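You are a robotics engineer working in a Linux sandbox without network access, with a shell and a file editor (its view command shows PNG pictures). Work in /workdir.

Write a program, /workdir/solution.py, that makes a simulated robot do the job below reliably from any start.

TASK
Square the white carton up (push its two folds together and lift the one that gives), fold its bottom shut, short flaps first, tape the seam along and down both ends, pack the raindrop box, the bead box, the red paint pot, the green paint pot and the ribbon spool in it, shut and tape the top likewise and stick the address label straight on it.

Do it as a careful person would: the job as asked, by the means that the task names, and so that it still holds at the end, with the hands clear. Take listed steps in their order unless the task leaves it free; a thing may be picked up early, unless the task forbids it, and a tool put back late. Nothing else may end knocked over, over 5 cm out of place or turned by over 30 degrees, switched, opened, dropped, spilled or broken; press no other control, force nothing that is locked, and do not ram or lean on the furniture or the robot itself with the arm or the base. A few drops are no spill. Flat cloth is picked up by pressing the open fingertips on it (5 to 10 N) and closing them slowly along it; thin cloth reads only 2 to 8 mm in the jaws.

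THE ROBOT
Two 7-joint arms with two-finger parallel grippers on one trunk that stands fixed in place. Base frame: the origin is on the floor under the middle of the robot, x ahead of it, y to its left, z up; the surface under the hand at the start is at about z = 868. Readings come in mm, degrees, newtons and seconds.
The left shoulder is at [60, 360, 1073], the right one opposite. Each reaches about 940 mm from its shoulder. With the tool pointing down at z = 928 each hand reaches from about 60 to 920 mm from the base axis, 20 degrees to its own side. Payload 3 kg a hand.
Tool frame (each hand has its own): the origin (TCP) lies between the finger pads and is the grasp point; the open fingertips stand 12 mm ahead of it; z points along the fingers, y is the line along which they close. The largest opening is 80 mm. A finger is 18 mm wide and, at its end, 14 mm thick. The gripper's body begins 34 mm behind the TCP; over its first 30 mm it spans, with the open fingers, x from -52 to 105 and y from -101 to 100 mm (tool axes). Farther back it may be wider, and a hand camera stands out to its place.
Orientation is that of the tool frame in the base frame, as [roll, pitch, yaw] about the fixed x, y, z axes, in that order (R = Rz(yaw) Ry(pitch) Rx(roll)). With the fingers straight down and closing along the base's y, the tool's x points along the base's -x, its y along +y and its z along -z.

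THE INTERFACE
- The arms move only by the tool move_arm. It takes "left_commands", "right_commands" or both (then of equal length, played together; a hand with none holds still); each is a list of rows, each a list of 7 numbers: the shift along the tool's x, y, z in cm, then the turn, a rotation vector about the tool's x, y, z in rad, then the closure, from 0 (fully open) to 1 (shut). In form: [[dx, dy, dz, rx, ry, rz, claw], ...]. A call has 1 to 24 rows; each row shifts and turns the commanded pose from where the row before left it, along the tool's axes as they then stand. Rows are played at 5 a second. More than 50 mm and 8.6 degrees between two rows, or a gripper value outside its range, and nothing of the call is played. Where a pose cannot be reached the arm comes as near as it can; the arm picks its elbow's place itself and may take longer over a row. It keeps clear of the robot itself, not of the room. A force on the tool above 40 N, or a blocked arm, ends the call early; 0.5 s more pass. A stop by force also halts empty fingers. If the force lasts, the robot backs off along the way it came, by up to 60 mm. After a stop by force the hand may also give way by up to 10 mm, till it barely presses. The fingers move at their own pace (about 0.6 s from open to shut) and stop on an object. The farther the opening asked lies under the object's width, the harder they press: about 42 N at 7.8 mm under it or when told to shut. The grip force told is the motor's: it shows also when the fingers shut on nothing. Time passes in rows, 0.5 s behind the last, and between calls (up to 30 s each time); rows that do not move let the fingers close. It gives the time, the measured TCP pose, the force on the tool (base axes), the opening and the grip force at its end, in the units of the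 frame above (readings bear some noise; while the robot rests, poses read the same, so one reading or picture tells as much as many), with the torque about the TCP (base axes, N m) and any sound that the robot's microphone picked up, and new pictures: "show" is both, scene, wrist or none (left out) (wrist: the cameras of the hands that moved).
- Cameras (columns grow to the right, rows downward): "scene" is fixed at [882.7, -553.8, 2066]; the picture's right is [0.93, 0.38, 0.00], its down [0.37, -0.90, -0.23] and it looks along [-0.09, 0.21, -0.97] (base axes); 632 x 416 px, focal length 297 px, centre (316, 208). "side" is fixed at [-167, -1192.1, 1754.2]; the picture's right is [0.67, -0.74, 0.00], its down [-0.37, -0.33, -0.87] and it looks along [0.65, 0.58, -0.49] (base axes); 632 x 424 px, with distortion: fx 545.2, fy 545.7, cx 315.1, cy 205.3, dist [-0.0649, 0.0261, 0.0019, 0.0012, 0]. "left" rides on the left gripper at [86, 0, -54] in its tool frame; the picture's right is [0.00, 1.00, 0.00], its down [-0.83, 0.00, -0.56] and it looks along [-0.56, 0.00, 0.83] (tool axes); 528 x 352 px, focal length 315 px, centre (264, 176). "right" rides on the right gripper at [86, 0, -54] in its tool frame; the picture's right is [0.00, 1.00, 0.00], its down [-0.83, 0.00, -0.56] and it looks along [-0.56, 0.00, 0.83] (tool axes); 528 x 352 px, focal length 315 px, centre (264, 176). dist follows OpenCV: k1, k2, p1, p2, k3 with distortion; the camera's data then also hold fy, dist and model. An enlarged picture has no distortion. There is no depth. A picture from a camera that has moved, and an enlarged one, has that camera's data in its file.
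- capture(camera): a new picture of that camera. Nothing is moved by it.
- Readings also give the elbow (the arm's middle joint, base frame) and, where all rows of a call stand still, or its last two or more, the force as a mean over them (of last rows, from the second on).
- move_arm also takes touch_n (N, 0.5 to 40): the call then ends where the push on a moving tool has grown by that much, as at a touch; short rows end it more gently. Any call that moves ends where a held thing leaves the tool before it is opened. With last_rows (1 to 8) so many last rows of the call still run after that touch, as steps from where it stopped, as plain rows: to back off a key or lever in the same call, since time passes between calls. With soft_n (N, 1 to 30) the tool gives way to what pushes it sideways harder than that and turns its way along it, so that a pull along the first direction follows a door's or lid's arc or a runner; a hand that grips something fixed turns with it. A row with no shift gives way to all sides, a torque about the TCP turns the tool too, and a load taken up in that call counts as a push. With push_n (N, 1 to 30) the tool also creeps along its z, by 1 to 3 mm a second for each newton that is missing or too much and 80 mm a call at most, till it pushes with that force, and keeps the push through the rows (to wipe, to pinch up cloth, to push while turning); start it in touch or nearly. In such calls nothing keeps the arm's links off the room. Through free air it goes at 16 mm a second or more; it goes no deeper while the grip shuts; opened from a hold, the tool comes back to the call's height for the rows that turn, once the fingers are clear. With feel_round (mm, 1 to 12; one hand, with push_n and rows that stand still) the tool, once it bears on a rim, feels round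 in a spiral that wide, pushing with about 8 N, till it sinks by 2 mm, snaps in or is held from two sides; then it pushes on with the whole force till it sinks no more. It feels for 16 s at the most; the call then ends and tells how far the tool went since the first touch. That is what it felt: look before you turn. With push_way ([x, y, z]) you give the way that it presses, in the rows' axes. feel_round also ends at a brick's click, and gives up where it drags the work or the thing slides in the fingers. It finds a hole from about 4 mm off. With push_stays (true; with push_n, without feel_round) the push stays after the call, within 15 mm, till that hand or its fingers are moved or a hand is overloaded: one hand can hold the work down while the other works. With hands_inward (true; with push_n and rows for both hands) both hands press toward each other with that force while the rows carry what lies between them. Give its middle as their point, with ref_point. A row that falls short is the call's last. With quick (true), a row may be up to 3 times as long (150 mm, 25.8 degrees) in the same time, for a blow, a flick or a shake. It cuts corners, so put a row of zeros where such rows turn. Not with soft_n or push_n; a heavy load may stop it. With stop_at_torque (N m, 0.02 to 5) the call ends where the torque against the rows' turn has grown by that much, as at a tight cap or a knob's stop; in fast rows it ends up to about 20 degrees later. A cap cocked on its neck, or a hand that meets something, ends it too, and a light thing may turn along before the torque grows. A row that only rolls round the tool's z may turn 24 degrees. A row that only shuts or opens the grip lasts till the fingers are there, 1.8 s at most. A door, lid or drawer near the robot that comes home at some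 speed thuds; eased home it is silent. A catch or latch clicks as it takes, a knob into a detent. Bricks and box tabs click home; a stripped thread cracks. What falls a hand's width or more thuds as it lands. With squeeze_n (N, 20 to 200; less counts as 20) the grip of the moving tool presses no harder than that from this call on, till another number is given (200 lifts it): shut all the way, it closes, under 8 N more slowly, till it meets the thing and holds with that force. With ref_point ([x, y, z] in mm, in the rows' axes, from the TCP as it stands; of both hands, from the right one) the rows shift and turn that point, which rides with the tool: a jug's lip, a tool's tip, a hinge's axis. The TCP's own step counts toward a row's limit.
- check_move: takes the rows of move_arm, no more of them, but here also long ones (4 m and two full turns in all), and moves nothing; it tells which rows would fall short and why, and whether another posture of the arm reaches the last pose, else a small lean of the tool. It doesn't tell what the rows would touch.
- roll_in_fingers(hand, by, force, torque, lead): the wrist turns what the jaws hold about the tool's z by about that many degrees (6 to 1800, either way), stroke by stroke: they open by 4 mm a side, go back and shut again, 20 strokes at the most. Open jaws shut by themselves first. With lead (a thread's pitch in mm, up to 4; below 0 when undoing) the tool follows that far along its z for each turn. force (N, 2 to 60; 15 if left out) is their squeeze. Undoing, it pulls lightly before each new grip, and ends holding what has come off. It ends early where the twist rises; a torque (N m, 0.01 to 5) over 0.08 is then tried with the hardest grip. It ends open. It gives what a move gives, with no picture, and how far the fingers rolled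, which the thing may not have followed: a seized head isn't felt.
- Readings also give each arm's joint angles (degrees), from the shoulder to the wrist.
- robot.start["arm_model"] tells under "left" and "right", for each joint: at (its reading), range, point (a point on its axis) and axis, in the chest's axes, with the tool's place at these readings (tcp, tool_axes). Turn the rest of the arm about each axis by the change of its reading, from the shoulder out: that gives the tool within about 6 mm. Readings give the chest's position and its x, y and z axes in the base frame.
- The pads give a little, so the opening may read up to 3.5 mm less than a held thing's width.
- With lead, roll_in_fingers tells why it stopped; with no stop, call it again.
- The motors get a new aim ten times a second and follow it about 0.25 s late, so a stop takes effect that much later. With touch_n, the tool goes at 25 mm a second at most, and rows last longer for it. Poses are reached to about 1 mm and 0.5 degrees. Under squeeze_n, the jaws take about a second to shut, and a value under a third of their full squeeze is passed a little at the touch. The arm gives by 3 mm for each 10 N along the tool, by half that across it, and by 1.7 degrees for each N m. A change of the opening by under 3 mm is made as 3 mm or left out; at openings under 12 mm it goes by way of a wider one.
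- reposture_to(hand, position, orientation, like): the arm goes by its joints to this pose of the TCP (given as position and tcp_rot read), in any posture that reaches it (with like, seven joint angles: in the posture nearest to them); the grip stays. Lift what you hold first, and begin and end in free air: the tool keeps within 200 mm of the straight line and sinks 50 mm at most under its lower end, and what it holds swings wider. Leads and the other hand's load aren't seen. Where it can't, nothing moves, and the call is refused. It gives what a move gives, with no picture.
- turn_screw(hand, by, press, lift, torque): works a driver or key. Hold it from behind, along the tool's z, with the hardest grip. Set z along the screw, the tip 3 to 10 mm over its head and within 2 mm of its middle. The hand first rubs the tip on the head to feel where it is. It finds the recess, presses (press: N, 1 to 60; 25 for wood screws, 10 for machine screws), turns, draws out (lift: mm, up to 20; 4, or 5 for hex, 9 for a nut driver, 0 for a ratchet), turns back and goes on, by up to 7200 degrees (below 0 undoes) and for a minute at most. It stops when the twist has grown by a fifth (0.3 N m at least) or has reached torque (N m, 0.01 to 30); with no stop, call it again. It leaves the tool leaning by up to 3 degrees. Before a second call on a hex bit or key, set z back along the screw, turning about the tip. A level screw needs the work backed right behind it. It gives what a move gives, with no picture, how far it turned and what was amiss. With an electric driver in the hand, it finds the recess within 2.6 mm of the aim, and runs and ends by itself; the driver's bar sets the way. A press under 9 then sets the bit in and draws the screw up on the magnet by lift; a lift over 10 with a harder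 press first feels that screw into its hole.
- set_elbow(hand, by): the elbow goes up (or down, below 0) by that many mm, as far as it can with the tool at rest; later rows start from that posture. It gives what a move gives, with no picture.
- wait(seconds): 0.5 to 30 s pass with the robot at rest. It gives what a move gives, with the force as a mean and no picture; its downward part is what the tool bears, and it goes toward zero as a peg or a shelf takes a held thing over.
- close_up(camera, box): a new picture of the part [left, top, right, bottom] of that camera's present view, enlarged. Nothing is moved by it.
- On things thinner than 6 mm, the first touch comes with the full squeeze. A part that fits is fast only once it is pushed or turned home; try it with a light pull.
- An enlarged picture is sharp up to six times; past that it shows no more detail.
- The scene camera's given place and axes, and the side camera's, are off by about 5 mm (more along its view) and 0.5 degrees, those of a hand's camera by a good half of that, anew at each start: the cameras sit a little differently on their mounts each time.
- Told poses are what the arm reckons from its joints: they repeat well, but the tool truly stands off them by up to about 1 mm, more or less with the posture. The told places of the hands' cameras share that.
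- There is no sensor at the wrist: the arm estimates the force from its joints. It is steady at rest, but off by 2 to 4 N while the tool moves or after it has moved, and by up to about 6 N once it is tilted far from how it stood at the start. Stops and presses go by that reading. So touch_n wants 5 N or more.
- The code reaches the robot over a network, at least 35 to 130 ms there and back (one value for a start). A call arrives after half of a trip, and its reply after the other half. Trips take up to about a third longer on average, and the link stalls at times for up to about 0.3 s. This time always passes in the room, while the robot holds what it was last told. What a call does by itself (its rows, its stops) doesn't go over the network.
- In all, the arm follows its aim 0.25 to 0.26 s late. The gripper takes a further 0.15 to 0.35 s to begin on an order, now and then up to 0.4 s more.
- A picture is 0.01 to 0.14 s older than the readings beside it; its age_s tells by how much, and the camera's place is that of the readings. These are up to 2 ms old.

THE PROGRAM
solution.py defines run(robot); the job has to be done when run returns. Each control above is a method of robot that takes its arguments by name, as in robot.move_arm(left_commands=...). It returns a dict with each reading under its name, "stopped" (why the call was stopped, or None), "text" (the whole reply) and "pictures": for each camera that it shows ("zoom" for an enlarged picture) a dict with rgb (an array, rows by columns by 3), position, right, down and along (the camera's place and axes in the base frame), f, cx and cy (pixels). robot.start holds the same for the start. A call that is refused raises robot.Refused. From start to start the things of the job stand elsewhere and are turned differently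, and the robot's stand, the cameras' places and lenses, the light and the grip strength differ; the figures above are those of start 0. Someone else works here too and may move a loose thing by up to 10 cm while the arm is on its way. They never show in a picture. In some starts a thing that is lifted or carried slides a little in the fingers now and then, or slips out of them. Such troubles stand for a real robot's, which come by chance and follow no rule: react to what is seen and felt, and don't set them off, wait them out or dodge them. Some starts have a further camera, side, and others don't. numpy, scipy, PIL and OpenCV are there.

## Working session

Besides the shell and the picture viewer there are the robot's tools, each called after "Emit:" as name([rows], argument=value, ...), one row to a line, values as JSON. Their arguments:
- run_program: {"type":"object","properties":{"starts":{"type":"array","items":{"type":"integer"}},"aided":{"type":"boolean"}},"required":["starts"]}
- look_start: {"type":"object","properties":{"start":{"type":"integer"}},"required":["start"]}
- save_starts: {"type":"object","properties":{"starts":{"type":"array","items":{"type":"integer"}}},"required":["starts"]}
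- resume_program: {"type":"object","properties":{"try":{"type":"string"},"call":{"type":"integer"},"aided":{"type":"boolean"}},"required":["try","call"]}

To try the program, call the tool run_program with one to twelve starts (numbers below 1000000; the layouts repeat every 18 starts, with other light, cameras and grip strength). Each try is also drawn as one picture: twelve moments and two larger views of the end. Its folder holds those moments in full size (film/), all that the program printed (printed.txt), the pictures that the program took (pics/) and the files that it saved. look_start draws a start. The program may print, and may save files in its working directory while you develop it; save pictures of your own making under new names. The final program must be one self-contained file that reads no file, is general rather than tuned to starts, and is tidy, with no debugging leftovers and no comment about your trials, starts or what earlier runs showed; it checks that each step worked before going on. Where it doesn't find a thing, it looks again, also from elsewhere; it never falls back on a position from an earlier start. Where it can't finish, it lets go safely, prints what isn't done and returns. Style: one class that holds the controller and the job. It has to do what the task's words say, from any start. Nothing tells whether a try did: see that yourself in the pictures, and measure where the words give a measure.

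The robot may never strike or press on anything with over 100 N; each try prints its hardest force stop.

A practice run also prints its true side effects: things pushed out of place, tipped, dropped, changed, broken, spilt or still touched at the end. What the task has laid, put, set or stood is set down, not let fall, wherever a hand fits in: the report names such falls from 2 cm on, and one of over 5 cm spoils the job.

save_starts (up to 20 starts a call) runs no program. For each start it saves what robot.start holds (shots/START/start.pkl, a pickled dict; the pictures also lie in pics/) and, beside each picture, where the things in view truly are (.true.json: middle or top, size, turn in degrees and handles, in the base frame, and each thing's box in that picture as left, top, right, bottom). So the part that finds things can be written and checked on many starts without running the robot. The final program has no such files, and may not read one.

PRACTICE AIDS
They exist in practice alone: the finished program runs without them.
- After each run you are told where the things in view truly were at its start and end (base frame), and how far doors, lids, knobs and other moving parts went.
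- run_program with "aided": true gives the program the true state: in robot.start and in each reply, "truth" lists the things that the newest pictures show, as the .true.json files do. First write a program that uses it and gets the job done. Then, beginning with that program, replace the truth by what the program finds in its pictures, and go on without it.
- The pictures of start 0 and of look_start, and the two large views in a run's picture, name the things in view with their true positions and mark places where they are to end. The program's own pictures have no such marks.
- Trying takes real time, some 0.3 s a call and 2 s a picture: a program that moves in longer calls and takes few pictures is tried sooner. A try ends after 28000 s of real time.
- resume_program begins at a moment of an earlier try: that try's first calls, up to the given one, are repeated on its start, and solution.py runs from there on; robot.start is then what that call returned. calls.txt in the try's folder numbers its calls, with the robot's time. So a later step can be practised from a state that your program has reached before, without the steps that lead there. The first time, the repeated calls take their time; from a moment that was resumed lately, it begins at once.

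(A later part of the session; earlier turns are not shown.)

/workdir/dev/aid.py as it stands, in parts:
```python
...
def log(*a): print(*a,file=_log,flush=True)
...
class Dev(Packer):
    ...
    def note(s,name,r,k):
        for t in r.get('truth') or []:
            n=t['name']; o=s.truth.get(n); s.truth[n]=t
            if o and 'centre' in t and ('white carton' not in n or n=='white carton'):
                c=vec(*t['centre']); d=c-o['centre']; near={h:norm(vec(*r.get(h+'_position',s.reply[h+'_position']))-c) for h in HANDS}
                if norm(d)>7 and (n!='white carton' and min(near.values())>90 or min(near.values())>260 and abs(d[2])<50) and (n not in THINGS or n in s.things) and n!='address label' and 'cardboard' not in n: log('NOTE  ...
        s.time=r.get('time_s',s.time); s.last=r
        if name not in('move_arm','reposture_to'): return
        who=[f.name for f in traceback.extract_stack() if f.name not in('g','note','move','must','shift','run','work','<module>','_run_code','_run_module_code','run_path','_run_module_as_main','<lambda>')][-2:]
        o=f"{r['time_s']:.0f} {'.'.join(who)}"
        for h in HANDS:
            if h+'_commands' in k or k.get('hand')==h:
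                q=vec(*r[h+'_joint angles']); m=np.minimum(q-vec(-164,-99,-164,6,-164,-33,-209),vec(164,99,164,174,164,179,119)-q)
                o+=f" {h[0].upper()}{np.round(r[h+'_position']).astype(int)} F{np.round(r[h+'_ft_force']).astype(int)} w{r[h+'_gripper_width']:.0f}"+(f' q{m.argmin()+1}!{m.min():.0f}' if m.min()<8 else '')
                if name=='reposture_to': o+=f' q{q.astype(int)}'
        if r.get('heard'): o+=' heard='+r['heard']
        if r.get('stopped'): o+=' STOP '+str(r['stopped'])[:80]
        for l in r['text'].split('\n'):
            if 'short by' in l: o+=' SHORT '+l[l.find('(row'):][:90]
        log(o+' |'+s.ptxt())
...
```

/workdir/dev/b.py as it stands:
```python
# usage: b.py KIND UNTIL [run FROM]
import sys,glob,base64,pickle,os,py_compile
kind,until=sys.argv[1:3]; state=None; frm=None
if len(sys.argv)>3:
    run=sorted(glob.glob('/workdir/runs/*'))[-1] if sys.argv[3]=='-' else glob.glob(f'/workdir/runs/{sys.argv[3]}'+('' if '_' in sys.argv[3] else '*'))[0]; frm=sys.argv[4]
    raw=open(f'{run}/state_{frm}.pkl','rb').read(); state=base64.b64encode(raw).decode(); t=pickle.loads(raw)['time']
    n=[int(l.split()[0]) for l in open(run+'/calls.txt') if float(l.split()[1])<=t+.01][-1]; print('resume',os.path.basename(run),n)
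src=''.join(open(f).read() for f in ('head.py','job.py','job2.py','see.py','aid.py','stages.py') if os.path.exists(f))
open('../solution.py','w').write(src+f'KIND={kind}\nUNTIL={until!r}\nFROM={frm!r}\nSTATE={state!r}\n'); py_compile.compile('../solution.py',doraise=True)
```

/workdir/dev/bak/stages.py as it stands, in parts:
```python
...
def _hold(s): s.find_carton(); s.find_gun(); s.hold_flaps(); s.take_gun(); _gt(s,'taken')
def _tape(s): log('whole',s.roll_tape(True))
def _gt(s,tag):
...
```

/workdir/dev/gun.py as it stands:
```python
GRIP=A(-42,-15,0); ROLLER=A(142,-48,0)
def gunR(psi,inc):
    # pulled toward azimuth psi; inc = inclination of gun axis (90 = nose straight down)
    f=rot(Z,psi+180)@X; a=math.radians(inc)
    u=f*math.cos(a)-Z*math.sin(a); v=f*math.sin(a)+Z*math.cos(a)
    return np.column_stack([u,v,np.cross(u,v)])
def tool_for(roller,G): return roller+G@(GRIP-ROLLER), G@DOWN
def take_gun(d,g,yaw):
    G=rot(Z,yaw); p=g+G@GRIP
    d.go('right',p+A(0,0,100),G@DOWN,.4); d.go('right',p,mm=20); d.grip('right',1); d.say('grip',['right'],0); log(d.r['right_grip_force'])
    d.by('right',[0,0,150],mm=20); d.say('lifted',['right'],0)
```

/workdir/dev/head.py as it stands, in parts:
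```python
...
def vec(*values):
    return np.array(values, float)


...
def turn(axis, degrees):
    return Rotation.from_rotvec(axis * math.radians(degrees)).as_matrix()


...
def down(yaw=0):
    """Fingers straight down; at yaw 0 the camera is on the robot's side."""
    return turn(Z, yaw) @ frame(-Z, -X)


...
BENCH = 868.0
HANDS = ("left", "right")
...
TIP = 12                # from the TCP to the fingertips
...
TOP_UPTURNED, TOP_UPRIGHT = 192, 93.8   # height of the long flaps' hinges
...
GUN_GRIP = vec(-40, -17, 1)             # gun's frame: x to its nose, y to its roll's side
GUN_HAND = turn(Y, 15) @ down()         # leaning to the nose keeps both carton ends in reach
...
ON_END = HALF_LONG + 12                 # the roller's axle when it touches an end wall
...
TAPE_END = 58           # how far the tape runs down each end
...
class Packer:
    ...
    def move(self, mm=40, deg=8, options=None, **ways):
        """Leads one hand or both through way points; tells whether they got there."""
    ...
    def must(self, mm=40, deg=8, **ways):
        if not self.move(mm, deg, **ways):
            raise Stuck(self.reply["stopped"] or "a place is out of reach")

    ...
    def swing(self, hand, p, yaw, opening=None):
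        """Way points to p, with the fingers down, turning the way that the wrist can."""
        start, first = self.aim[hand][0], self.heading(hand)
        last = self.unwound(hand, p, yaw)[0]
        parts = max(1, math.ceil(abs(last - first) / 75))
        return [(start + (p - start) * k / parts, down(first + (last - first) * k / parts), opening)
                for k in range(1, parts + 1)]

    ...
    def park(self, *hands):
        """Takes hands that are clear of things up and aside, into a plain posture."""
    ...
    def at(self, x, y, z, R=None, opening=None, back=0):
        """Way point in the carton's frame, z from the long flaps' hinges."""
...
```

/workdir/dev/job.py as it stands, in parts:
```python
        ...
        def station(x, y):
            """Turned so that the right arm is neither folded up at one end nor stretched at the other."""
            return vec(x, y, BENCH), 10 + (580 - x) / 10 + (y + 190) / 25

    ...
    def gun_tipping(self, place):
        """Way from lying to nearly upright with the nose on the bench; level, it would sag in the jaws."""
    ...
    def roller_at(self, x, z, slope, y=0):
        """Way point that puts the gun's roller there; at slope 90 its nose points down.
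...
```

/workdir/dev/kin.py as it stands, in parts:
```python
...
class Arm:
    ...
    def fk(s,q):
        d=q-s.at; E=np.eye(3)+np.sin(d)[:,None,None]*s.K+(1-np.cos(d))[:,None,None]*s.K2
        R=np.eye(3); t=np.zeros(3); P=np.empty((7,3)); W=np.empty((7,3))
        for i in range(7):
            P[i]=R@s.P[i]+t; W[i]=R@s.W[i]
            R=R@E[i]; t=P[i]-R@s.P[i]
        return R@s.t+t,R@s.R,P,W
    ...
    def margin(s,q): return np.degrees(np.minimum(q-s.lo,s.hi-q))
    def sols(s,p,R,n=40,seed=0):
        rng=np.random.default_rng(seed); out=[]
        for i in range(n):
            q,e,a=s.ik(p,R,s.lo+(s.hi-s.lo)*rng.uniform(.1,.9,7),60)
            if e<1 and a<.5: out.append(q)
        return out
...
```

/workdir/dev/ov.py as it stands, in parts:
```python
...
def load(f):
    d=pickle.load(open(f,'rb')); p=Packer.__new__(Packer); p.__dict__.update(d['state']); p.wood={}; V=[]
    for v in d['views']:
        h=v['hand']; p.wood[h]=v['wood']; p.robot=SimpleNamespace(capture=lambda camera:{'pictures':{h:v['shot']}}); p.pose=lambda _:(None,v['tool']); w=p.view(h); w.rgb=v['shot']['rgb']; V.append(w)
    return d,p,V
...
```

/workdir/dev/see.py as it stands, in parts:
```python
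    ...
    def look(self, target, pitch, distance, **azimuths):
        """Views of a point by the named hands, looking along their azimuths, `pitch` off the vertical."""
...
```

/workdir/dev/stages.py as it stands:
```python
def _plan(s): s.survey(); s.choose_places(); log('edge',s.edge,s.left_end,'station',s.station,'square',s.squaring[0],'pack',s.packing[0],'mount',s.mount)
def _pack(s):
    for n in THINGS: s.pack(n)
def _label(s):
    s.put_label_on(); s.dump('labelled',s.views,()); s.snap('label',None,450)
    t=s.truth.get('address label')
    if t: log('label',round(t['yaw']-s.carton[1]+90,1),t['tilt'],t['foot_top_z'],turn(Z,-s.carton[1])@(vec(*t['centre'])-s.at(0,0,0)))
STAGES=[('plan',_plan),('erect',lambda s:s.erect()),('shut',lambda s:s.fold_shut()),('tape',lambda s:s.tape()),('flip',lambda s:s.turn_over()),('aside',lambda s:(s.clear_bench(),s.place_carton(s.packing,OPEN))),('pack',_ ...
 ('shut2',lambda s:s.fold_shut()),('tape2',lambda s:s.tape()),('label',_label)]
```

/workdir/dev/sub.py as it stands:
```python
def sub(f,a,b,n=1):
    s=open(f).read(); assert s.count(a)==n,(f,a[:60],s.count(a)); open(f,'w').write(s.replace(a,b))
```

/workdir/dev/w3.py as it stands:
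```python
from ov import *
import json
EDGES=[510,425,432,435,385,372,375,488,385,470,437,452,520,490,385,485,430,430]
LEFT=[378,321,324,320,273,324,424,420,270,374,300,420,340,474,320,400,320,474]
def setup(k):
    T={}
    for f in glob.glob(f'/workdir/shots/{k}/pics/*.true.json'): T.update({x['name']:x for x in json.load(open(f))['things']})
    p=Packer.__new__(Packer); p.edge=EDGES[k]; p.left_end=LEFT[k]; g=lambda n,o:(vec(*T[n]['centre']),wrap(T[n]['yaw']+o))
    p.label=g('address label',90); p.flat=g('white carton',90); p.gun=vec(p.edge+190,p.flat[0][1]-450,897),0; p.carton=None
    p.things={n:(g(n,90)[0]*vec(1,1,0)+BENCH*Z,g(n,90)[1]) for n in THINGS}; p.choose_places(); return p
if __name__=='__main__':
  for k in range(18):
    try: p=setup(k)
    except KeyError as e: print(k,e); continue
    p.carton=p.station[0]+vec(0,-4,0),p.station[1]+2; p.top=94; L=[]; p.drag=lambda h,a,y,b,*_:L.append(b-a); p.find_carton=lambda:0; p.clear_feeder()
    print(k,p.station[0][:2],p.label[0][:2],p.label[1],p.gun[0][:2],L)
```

View /workdir/pics/t.png

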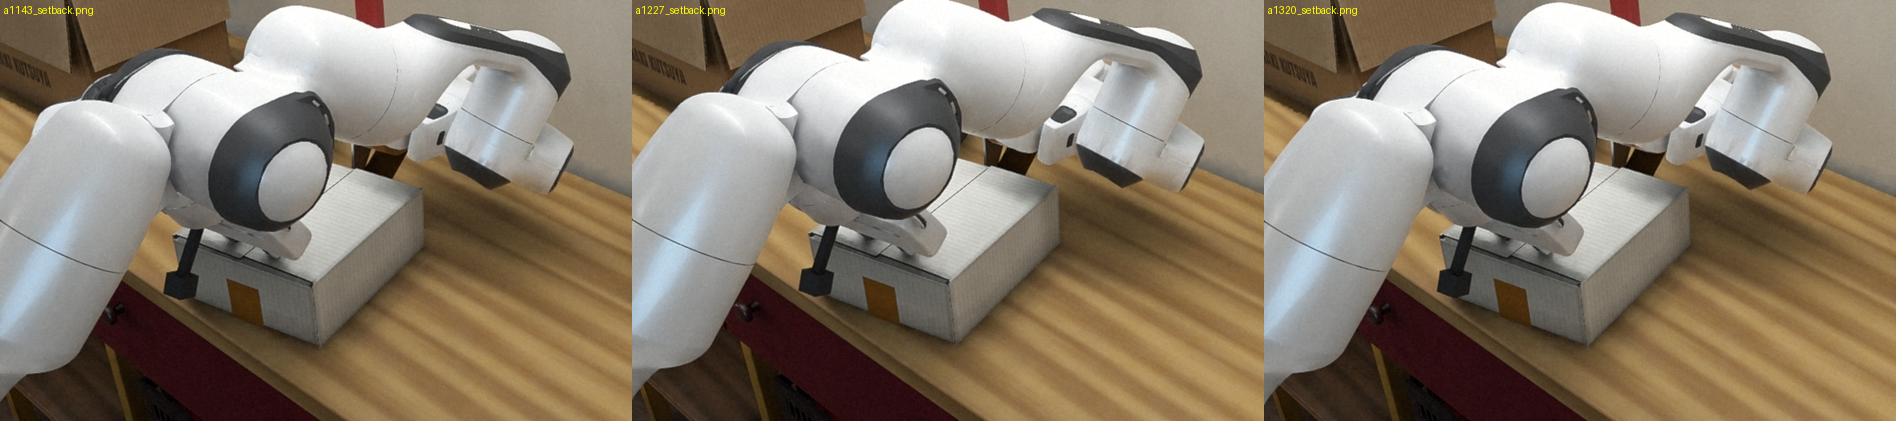

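```bash
cd /workdir/dev; cat > g3.py <<'E'
import kin,pickle,sys
from w3 import *
st=pickle.load(open('/workdir/shots/8/start.pkl','rb')); arm=kin.Arm(st,'right'); left=kin.Arm(st,'left')
p=Packer.__new__(Packer); p.top=TOP_UPRIGHT; p.carton=vec(570,-184,BENCH),11
for tag,w in (('beside',p.roller_at(-20,-20,45,y=-270)),('mid',p.roller_at(70,30,65,y=-150)),('behind',p.roller_at(ON_END+10,26,72)),('far',p.roller_at(ON_END+9,-58,90)),('top0',p.roller_at(100,12,86)),('top',p.roller_at(-20,12,86)),('near',p.roller_at(-ON_END-9,-16,27))):
    S=arm.sols(w[0],w[1],60); R=[]
    for q in S:
        t,M,J,W=arm.fk(q); R.append((*J[3],*np.degrees(q),arm.margin(q).min()))
    R=np.array(R); R=R[R[:,1].argsort()]; print(tag,w[0],w[1][:,2]); 
    R=R[(R[:,2]>1060)&(R[:,8]>-10)]
    print(R[::max(1,len(R)//7)].round().astype(int))
print(np.degrees(arm.lo),np.degrees(arm.hi))
E
python3 g3.py
```

```text
beside [ 495.4 -444.5 1092.4] [-0.1  1.   0.2]
[[  41 -683 1118 -108   81   86  125   17   82   34   18]
 [  57 -663 1194 -106   65   82  123   29   87   23   34]
 [  86 -626 1261   78  -50 -106  122   40   96   13   49]
 [ 119 -580 1306   86  -36 -117  120   49  105    6   47]
 [ 165 -520 1338  -72   23   38  119   57  116   -2   55]
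 [ 222 -447 1343  160  -20  161  117   66  131  -10    3]
 [ 267 -393 1324    9   29  -52  116   73  143  -15   36]
 [ 305 -349 1289   21   42  -68  115   79  155  -19   24]]
mid [ 618.6 -320.7 1169.8] [-0.1  1.   0.2]
[[ 190 -658 1108  -81   85   94  111   20   68   60   14]
 [ 188 -638 1186  -81   68   86  110   37   75   49   31]
 [ 196 -588 1263  103  -49 -106  108   54   88   39   50]
 [ 222 -486 1327  -53   27   39  106   74  108   31   68]
 [ 251 -402 1334   -6   23  -16  105   88  125   29   54]
 [ 284 -321 1308   28   35  -58  106  106  142   31   37]
 [ 301 -285 1281   35   44  -70  107  117  150   35   29]
 [ 312 -262 1257   38   51  -76  108  128  155   40   24]
 [ 344 -202 1108   44   83  -87  111 -155  163   93    9]]
behind [ 681.8 -163.3 1170.5] [-0.3  0.9  0.2]
[[ 309 -570 1088  -55   88   95   96   16   64   70   11]
 [ 301 -539 1202  128  -62 -104   93   46   76   53   36]
 [ 297 -496 1252  135  -49 -120   92   62   87   47   29]
 [ 296 -457 1277  -35   40   45   91   73   95   44   59]
 [ 299 -331 1293   14   34  -22   91  102  121   43   58]
 [ 302 -294 1282   28   38  -40   91  113  128   45   51]
 [ 309 -231 1240   43   52  -64   93  136  141   54   28]
 [ 310 -220 1229   45   55  -68   94  141  143   57   23]
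 [ 321 -165 1097 -129  -85   91   96 -161  148   91    3]]
far [ 737.6 -152.4 1085.8] [-0.2  0.9  0.3]
[[ 339 -522 1126  -44   76   75   83   37   71   70   23]
 [ 340 -505 1157  -41   68   66   82   48   76   66   31]
 [ 341 -479 1189  145  -60 -126   81   60   83   62   19]
 [ 342 -460 1204  -31   56   45   80   67   88   60   43]
 [ 344 -392 1231  -10   47   13   79   88  103   57   52]
 [ 345 -311 1224   17   49  -27   80  113  120   60   50]
 [ 346 -298 1219   21   51  -33   80  118  123   61   46]
 [ 345 -266 1201   30   56  -47   82  130  129   65   34]
 [ 345 -252 1190   33   60  -53   82  137  132   67   27]]
top0 [ 686.2 -162.4 1157.5] [-0.2  0.9  0.3]
[[ 300 -563 1163  -55   72   83   97   38   67   69   27]
 [ 295 -502 1250  134  -49 -119   94   63   83   58   30]
 [ 294 -484 1264  137  -45 -125   94   68   87   57   27]
 [ 294 -393 1298  -12   32   13   93   90  106   54   65]
 [ 299 -302 1288   25   36  -35   94  111  123   57   53]
 [ 304 -242 1256   41   47  -59   96  129  135   63   35]
 [ 306 -222 1238   45   52  -65   96  138  139   67   26]
 [ 315 -156 1091 -127  -86   92   98 -161  145  103    3]]
top [ 568.5 -185.3 1157.5] [-0.2  0.9  0.3]
[[ 211 -629 1180  -76   70   91  124   41   61   65   29]
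 [ 206 -575 1271  106  -49  -97  122   59   75   54   50]
 [ 205 -501 1329  -67   31   69  120   72   90   48   54]
 [ 208 -427 1356  -44   17   42  120   82  104   46   54]
 [ 220 -314 1354   37   19  -47  120   98  124   46   54]
 [ 240 -197 1291   62   44  -79  122  123  147   55   32]
 [ 244 -179 1273   63   49  -82  123  129  150   58   29]
 [ 261 -105 1111   66   82  -87  126 -159  160  108    5]]
near [ 287.9 -239.9 1056. ] [-0.4  0.9  0.1]
[[ -27 -664 1153 -121   75   89  166   15   73    8    8]
 [   8 -593 1296   57  -48  -81  163   36   85  -13   11]
 [  16 -572 1317 -124   42  102  163   39   88  -16   11]
 [  53 -468 1381   44  -21  -63  161   49  102  -29   13]
 [  76 -401 1397   14  -11  -32  159   53  112  -36   15]
 [ 101 -332 1396  -54  -12   37  158   57  122  -42   16]
 [ 167 -167 1314  -97  -43   80  154   60  150  -62   20]]
[-164.  -99. -164.    6. -164.  -33. -209.] [164.  99. 164. 174. 164. 179. 119.]
```

```bash
cd /workdir/dev; cat > t1.py <<'E'
from sub import sub
sub('aid.py','''                if name=='reposture_to': o+=f' q{q.astype(int)}\'''','''                if name=='reposture_to' or 'roll_tape' in who or 'elbow' in name or getattr(s,'verbose',0): o+=f" q{q.astype(int)} e{np.round(r[h+'_elbow']).astype(int)}"''')
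sub('aid.py',"if name not in('move_arm','reposture_to'): return","if name not in('move_arm','reposture_to','set_elbow'): return")
E
python3 t1.py; cp stages.py stages.keep; cat >> stages.py <<'E'
def _exp(s):
    s.verbose=1
    s.carton=s.station[0],s.station[1]; s.top=TOP_UPRIGHT
    far=ON_END
    for variant in ('plain','left','up','updown'):
        log('== variant',variant); s.park(*HANDS)
        if variant!='plain': s.must(left=[s.at(-85,0,130,turn(Y,-30)@down(),80,back=TIP),s.at(-85,0,0,turn(Y,-30)@down(),44,back=TIP)])
        middle,yaw=s.gun; middle=middle+70*Z; p=middle+turn(Z,yaw)@GUN_GRIP
        s.look(s.gun[0]-turn(Z,yaw)@X*30,22,310,right=yaw)
        s.must(right=s.swing('right',p+110*Z,yaw,52)+[(p,turn(Z,yaw)@GUN_HAND)])
        s.must(mm=25,deg=5,right=[(a+60*Z,b) for a,b in s.gun_tipping(s.gun)])
        W=[s.roller_at(-20,-20,45,y=-270),s.roller_at(70,30,65,y=-150),s.roller_at(far+10,26,72),s.roller_at(far+10,0,78),s.roller_at(far+10,-TAPE_END,84),s.roller_at(far+9,-TAPE_END,90),s.roller_at(far,2,90),s.roller_at(100,12,86),s.roller_at(-20,12,86)]
        for i,w in enumerate(W):
            if not s.move(mm=25,deg=5,right=[w]): break
            if i==0 and variant in('up','updown'):
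                s.reply=s.robot.set_elbow(hand='right',by=150); log(s.reply['text'][:200])
            if i==0 and variant=='updown':
                s.reply=s.robot.set_elbow(hand='right',by=-40)
        s.move(mm=25,deg=5,right=[W[1],W[0],(p+150*Z,turn(Z,yaw)@GUN_HAND)])
STAGES=[STAGES[0],('exp',_exp)]
E
python3 b.py Dev exp; cp stages.keep stages.py
```

```text
(no output)
```

Emit:
run_program(starts=[28], aided=true)

```text
start 28: the program ran to its end; ended at 178 s after 87 calls; force stops 0; side effects: none; picture: runs/074_start28/film.png
truly, at the start (base frame, mm): raindrop box middle [709.0, -88.0, 884.0], turned 175.0 degrees; white carton inside top [608.0, -260.0, 971.0], turned -92.0 degrees; bead box middle [573.0, 106.0, 885.0], turned -63.0 degrees; red paint pot middle [564.0, -9.0, 890.0], turned -129.0 degrees; green paint pot middle [482.0, 127.0, 890.0], turned 12.0 degrees; ribbon spool middle [481.0, -61.0, 881.0], turned 162.0 degrees; address label middle [753.0, 78.0, 943.0], turned -62.0 degrees; label feeder middle [773.0, 88.0, 905.0], turned -62.0 degrees; white carton left bottom flap middle [556.0, -243.0, 877.0], turned to 0.0 degrees (shut 90.0, open 0.0); white carton front bottom flap middle [552.0, -258.0, 870.0], turned to 0.0 degrees (shut 90.0, open 0.0); white carton back bottom flap middle [544.0, -458.0, 881.0], turned to 0.0 degrees (shut 90.0, open 0.0); white carton left wall middle [649.0, -247.0, 877.0], turned to 2.0 degrees (shut 90.0, open 0.0); white carton right bottom flap middle [547.0, -473.0, 873.0], turned to -0.0 degrees (shut 90.0, open 0.0); open cardboard box middle [717.0, 528.0, 988.0], turned -87.0 degrees; white carton back wall middle [640.0, -461.0, 881.0], turned to 178.0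 degrees (shut 90.0, open 0.0); white carton left top flap middle [741.0, -250.0, 877.0], turned to 0.0 degrees (shut 90.0, open 0.0)
truly, at the end (base frame, mm): white carton middle [648.0, -262.0, 870.0], turned -92.0 degrees; raindrop box middle [709.0, -88.0, 884.0], turned 175.0 degrees; white carton inside top [608.0, -260.0, 971.0], turned -92.0 degrees; bead box middle [573.0, 106.0, 885.0], turned -63.0 degrees; red paint pot middle [564.0, -9.0, 890.0], turned -129.0 degrees; green paint pot middle [482.0, 127.0, 890.0], turned 12.0 degrees; ribbon spool middle [481.0, -61.0, 881.0], turned 162.0 degrees; address label middle [753.0, 78.0, 943.0], turned -62.0 degrees; white carton left bottom flap middle [556.0, -243.0, 877.0], turned to 0.0 degrees (shut 90.0, open 0.0); white carton front bottom flap middle [552.0, -258.0, 870.0], turned to 0.0 degrees (shut 90.0, open 0.0); white carton left wall middle [649.0, -247.0, 877.0], turned to 2.0 degrees (shut 90.0, open 0.0); red tape gun middle [618.0, -652.0, 897.0], turned 8.0 degrees; white carton back bottom flap middle [544.0, -458.0, 881.0], turned to 0.0 degrees (shut 90.0, open 0.0); white carton left top flap middle [741.0, -250.0, 877.0], turned to 0.0 degrees (shut 90.0, open 0.0); white carton front top flap middle [744.0, -265.0, 870.0], turned to 0.0 degrees (shut 90.0, open 0.0); white carton right bottom flap middle [547.0, -473.0, 873.0], turned to -0.0 degrees (shut 90.0, open 0.0)
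truly, parts that move: white carton left bottom flap turns from 90 (shut) to 0 (open) degrees: 0 at the start, 0 to 0 on the way, 0 at the end; white carton front bottom flap turns from 90 (shut) to 0 (open) degrees: 0 at the start, 0 to 0 on the way, 0 at the end; white carton back bottom flap turns from 90 (shut) to 0 (open) degrees: 0 at the start, 0 to 0 on the way, 0 at the end; white carton left wall turns from 90 (shut) to 0 (open) degrees: 2 at the start, 2 to 2 on the way, 2 at the end; white carton right bottom flap turns from 90 (shut) to 0 (open) degrees: -0 at the start, -0 to -0 on the way, -0 at the end; white carton back wall turns from 90 (shut) to 0 (open) degrees: 178 at the start, 178 to 178 on the way, 178 at the end; white carton left top flap turns from 90 (shut) to 0 (open) degrees: 0 at the start, 0 to 0 on the way, 0 at the end; white carton back top flap turns from 90 (shut) to 0 (open) degrees: 0 at the start, 0 to 0 on the way, 0 at the end
```

```bash
cd /workdir/dev; sed 's/ \+/ /g;s/\[ /[/g' $(ls -d ../runs/* | tail -1)/log.txt | sed -n '/variant/,$p' | grep -v "park\|look" | sed 's/F\[[^]]*\] w[0-9]*//;s/_exp//' | cut -d'|' -f1 | cut -c1-200
```

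```text
== variant plain
19  R[583 -675 968]  q[-6 25 -25 100 1 68 -39] e[258 -418 1326] 
24  R[443 -490 1094]  q[-14 19 -25 105 37 133 -14] e[222 -436 1346] 
26  R[499 -452 1093]  q[-13 22 -26 115 67 133 -10] e[233 -440 1338] 
28  R[623 -327 1171]  q[-5 23 -16 103 88 125 29] e[256 -403 1331] 
30  R[686 -170 1170]  q[4 33 -9 89 96 116 42] e[301 -356 1294] 
31  R[706 -167 1146]  q[3 37 -8 86 98 114 47] e[316 -356 1276] 
32  R[724 -163 1089]  q[3 44 -7 81 98 113 50] e[340 -356 1241] 
33  R[743 -159 1086]  q[2 47 -6 77 99 111 58] e[347 -356 1229] 
34  R[734 -161 1145]  q[3 40 -8 81 100 111 61] e[327 -355 1262] 
35  R[691 -169 1157]  q[3 32 -8 92 98 113 54] e[298 -357 1297] 
37  R[573 -191 1158]  q[2 14 -9 119 90 115 45] e[216 -367 1360] 
42  R[539 -558 1105]  q[-12 28 -28 81 35 126 -26] e[261 -445 1316] 
46  R[584 -675 1118]  q[-2 20 -30 86 0 87 -41] e[233 -410 1346] 
== variant left
57  L[485 -207 974]  q[26 35 39 93 -59 61 102] e[247 207 1293] 
61  R[583 -674 968]  q[-13 24 -16 100 -2 68 -37] e[250 -431 1329] 
66  R[442 -490 1094]  q[-21 18 -17 106 36 132 -13] e[213 -445 1349] 
68  R[498 -451 1092]  q[-22 20 -16 115 65 131 -9] e[223 -454 1340] 
70  R[622 -327 1170]  q[-13 22 -7 103 86 122 29] e[250 -417 1333] 
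72  R[687 -170 1172]  q[-4 32 1 89 92 112 42] e[299 -376 1295] 
73  R[705 -166 1147]  q[-4 36 1 86 93 111 47] e[315 -375 1276] 
74  R[725 -163 1089]  q[-2 44 0 81 94 110 50] e[339 -371 1242] 
76  R[742 -160 1087]  q[-6 47 7 77 91 105 57] e[346 -384 1229] 
77  R[733 -161 1146]  q[-8 40 8 81 92 105 61] e[325 -385 1262] 
78  R[690 -169 1158]  q[-9 32 8 92 91 107 54] e[296 -388 1297] 
80  R[573 -191 1158]  q[-13 14 7 119 88 111 45] e[214 -386 1360] 
85  R[539 -557 1105]  q[-28 25 -6 82 29 122 -21] e[240 -470 1322] 
88  R[584 -674 1118]  q[-20 18 -8 86 -6 88 -37] e[219 -434 1348] 
== variant up
100  L[485 -207 976]  q[24 36 42 93 -62 62 103] e[254 210 1289] 
104  R[585 -674 969]  q[-15 24 -14 100 -3 68 -36] e[249 -435 1329] 
109  R[443 -490 1094]  q[-22 18 -15 105 36 132 -13] e[214 -448 1347] 
111  R[500 -451 1093]  q[-24 20 -14 115 65 130 -8] e[222 -456 1340] 
112  R[499 -451 1093]  q[-24 20 -14 115 65 130 -8] e[221 -456 1340] 
time_s: 111.6
left_position: [484.9, -207.4, 975.1]
left_tcp_rot: [-179.7, 30.1, -169.1]
left_ft_force: [2.0, 0.9, 2.0]
left_ft_torque: [-0.29, 0.39, -0.09]
left_gripper_width: 44.0
left_grip_force: 0
114  R[623 -327 1170]  q[-15 22 -5 103 85 122 29] e[250 -419 1332] 
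116  R[686 -169 1171]  q[-5 32 3 89 91 112 42] e[300 -379 1294] 
117  R[706 -166 1146]  q[-5 37 3 85 92 110 47] e[316 -378 1275] 
118  R[724 -162 1088]  q[-3 44 1 81 93 110 50] e[340 -375 1240] 
119  R[742 -159 1086]  q[-5 46 5 78 92 106 57] e[346 -380 1230] 
120  R[734 -161 1146]  q[-6 39 6 81 93 105 61] e[325 -381 1263] 
121  R[691 -169 1158]  q[-8 32 6 92 92 108 54] e[297 -384 1297] 
123  R[573 -191 1158]  q[-11 14 5 118 88 112 45] e[215 -384 1359] 
128  R[541 -558 1105]  q[-27 26 -8 81 30 123 -21] e[243 -469 1320] 
131  R[585 -674 1118]  q[-19 18 -10 85 -5 88 -37] e[222 -432 1347] 
== variant updown
143  L[483 -206 966]  q[24 37 43 93 -62 63 103] e[257 210 1286] 
147  R[585 -674 967]  q[-14 24 -15 99 -2 68 -37] e[251 -432 1328] 
152  R[444 -490 1094]  q[-21 18 -16 105 36 133 -13] e[216 -446 1347] 
154  R[500 -451 1092]  q[-23 21 -15 115 65 130 -8] e[224 -454 1339] 
155  R[500 -451 1092]  q[-23 21 -15 115 65 130 -8] e[223 -454 1340] 
time_s: 154.8
left_position: [482.6, -205.0, 966.2]
left_tcp_rot: [179.2, 29.8, -169.8]
left_ft_force: [1.4, 0.0, 0.3]
left_ft_torque: [-0.14, 0.17, -0.14]
left_gripper_width: 44.0
left_grip_force: 0.
157  R[500 -451 1092]  q[15 37 -62 113 76 150 -16] e[294 -370 1301] 
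159  R[624 -327 1171]  q[23 33 -52 104 103 139 31] e[284 -336 1310] 
161  R[687 -170 1170]  q[17 36 -27 89 106 123 44] e[305 -322 1285] 
163  R[706 -167 1147]  q[12 38 -20 86 104 119 48] e[318 -333 1271] 
164  R[725 -161 1089]  q[-1 44 -1 81 94 111 50] e[341 -369 1240] 
166  R[742 -158 1086]  q[-6 46 6 78 91 106 57] e[346 -382 1229] 
167  R[733 -160 1146]  q[-7 40 7 81 92 105 61] e[325 -383 1262] 
168  R[691 -168 1158]  q[-9 32 7 92 91 107 54] e[297 -386 1296] 
170  R[573 -191 1158]  q[-12 14 6 118 88 112 45] e[216 -385 1359] 
175  R[542 -557 1105]  q[-28 26 -7 81 29 123 -21] e[243 -470 1320] 
178  R[587 -674 1119]  q[-20 18 -9 85 -6 88 -37] e[223 -434 1347] 
== end t=177.7
```

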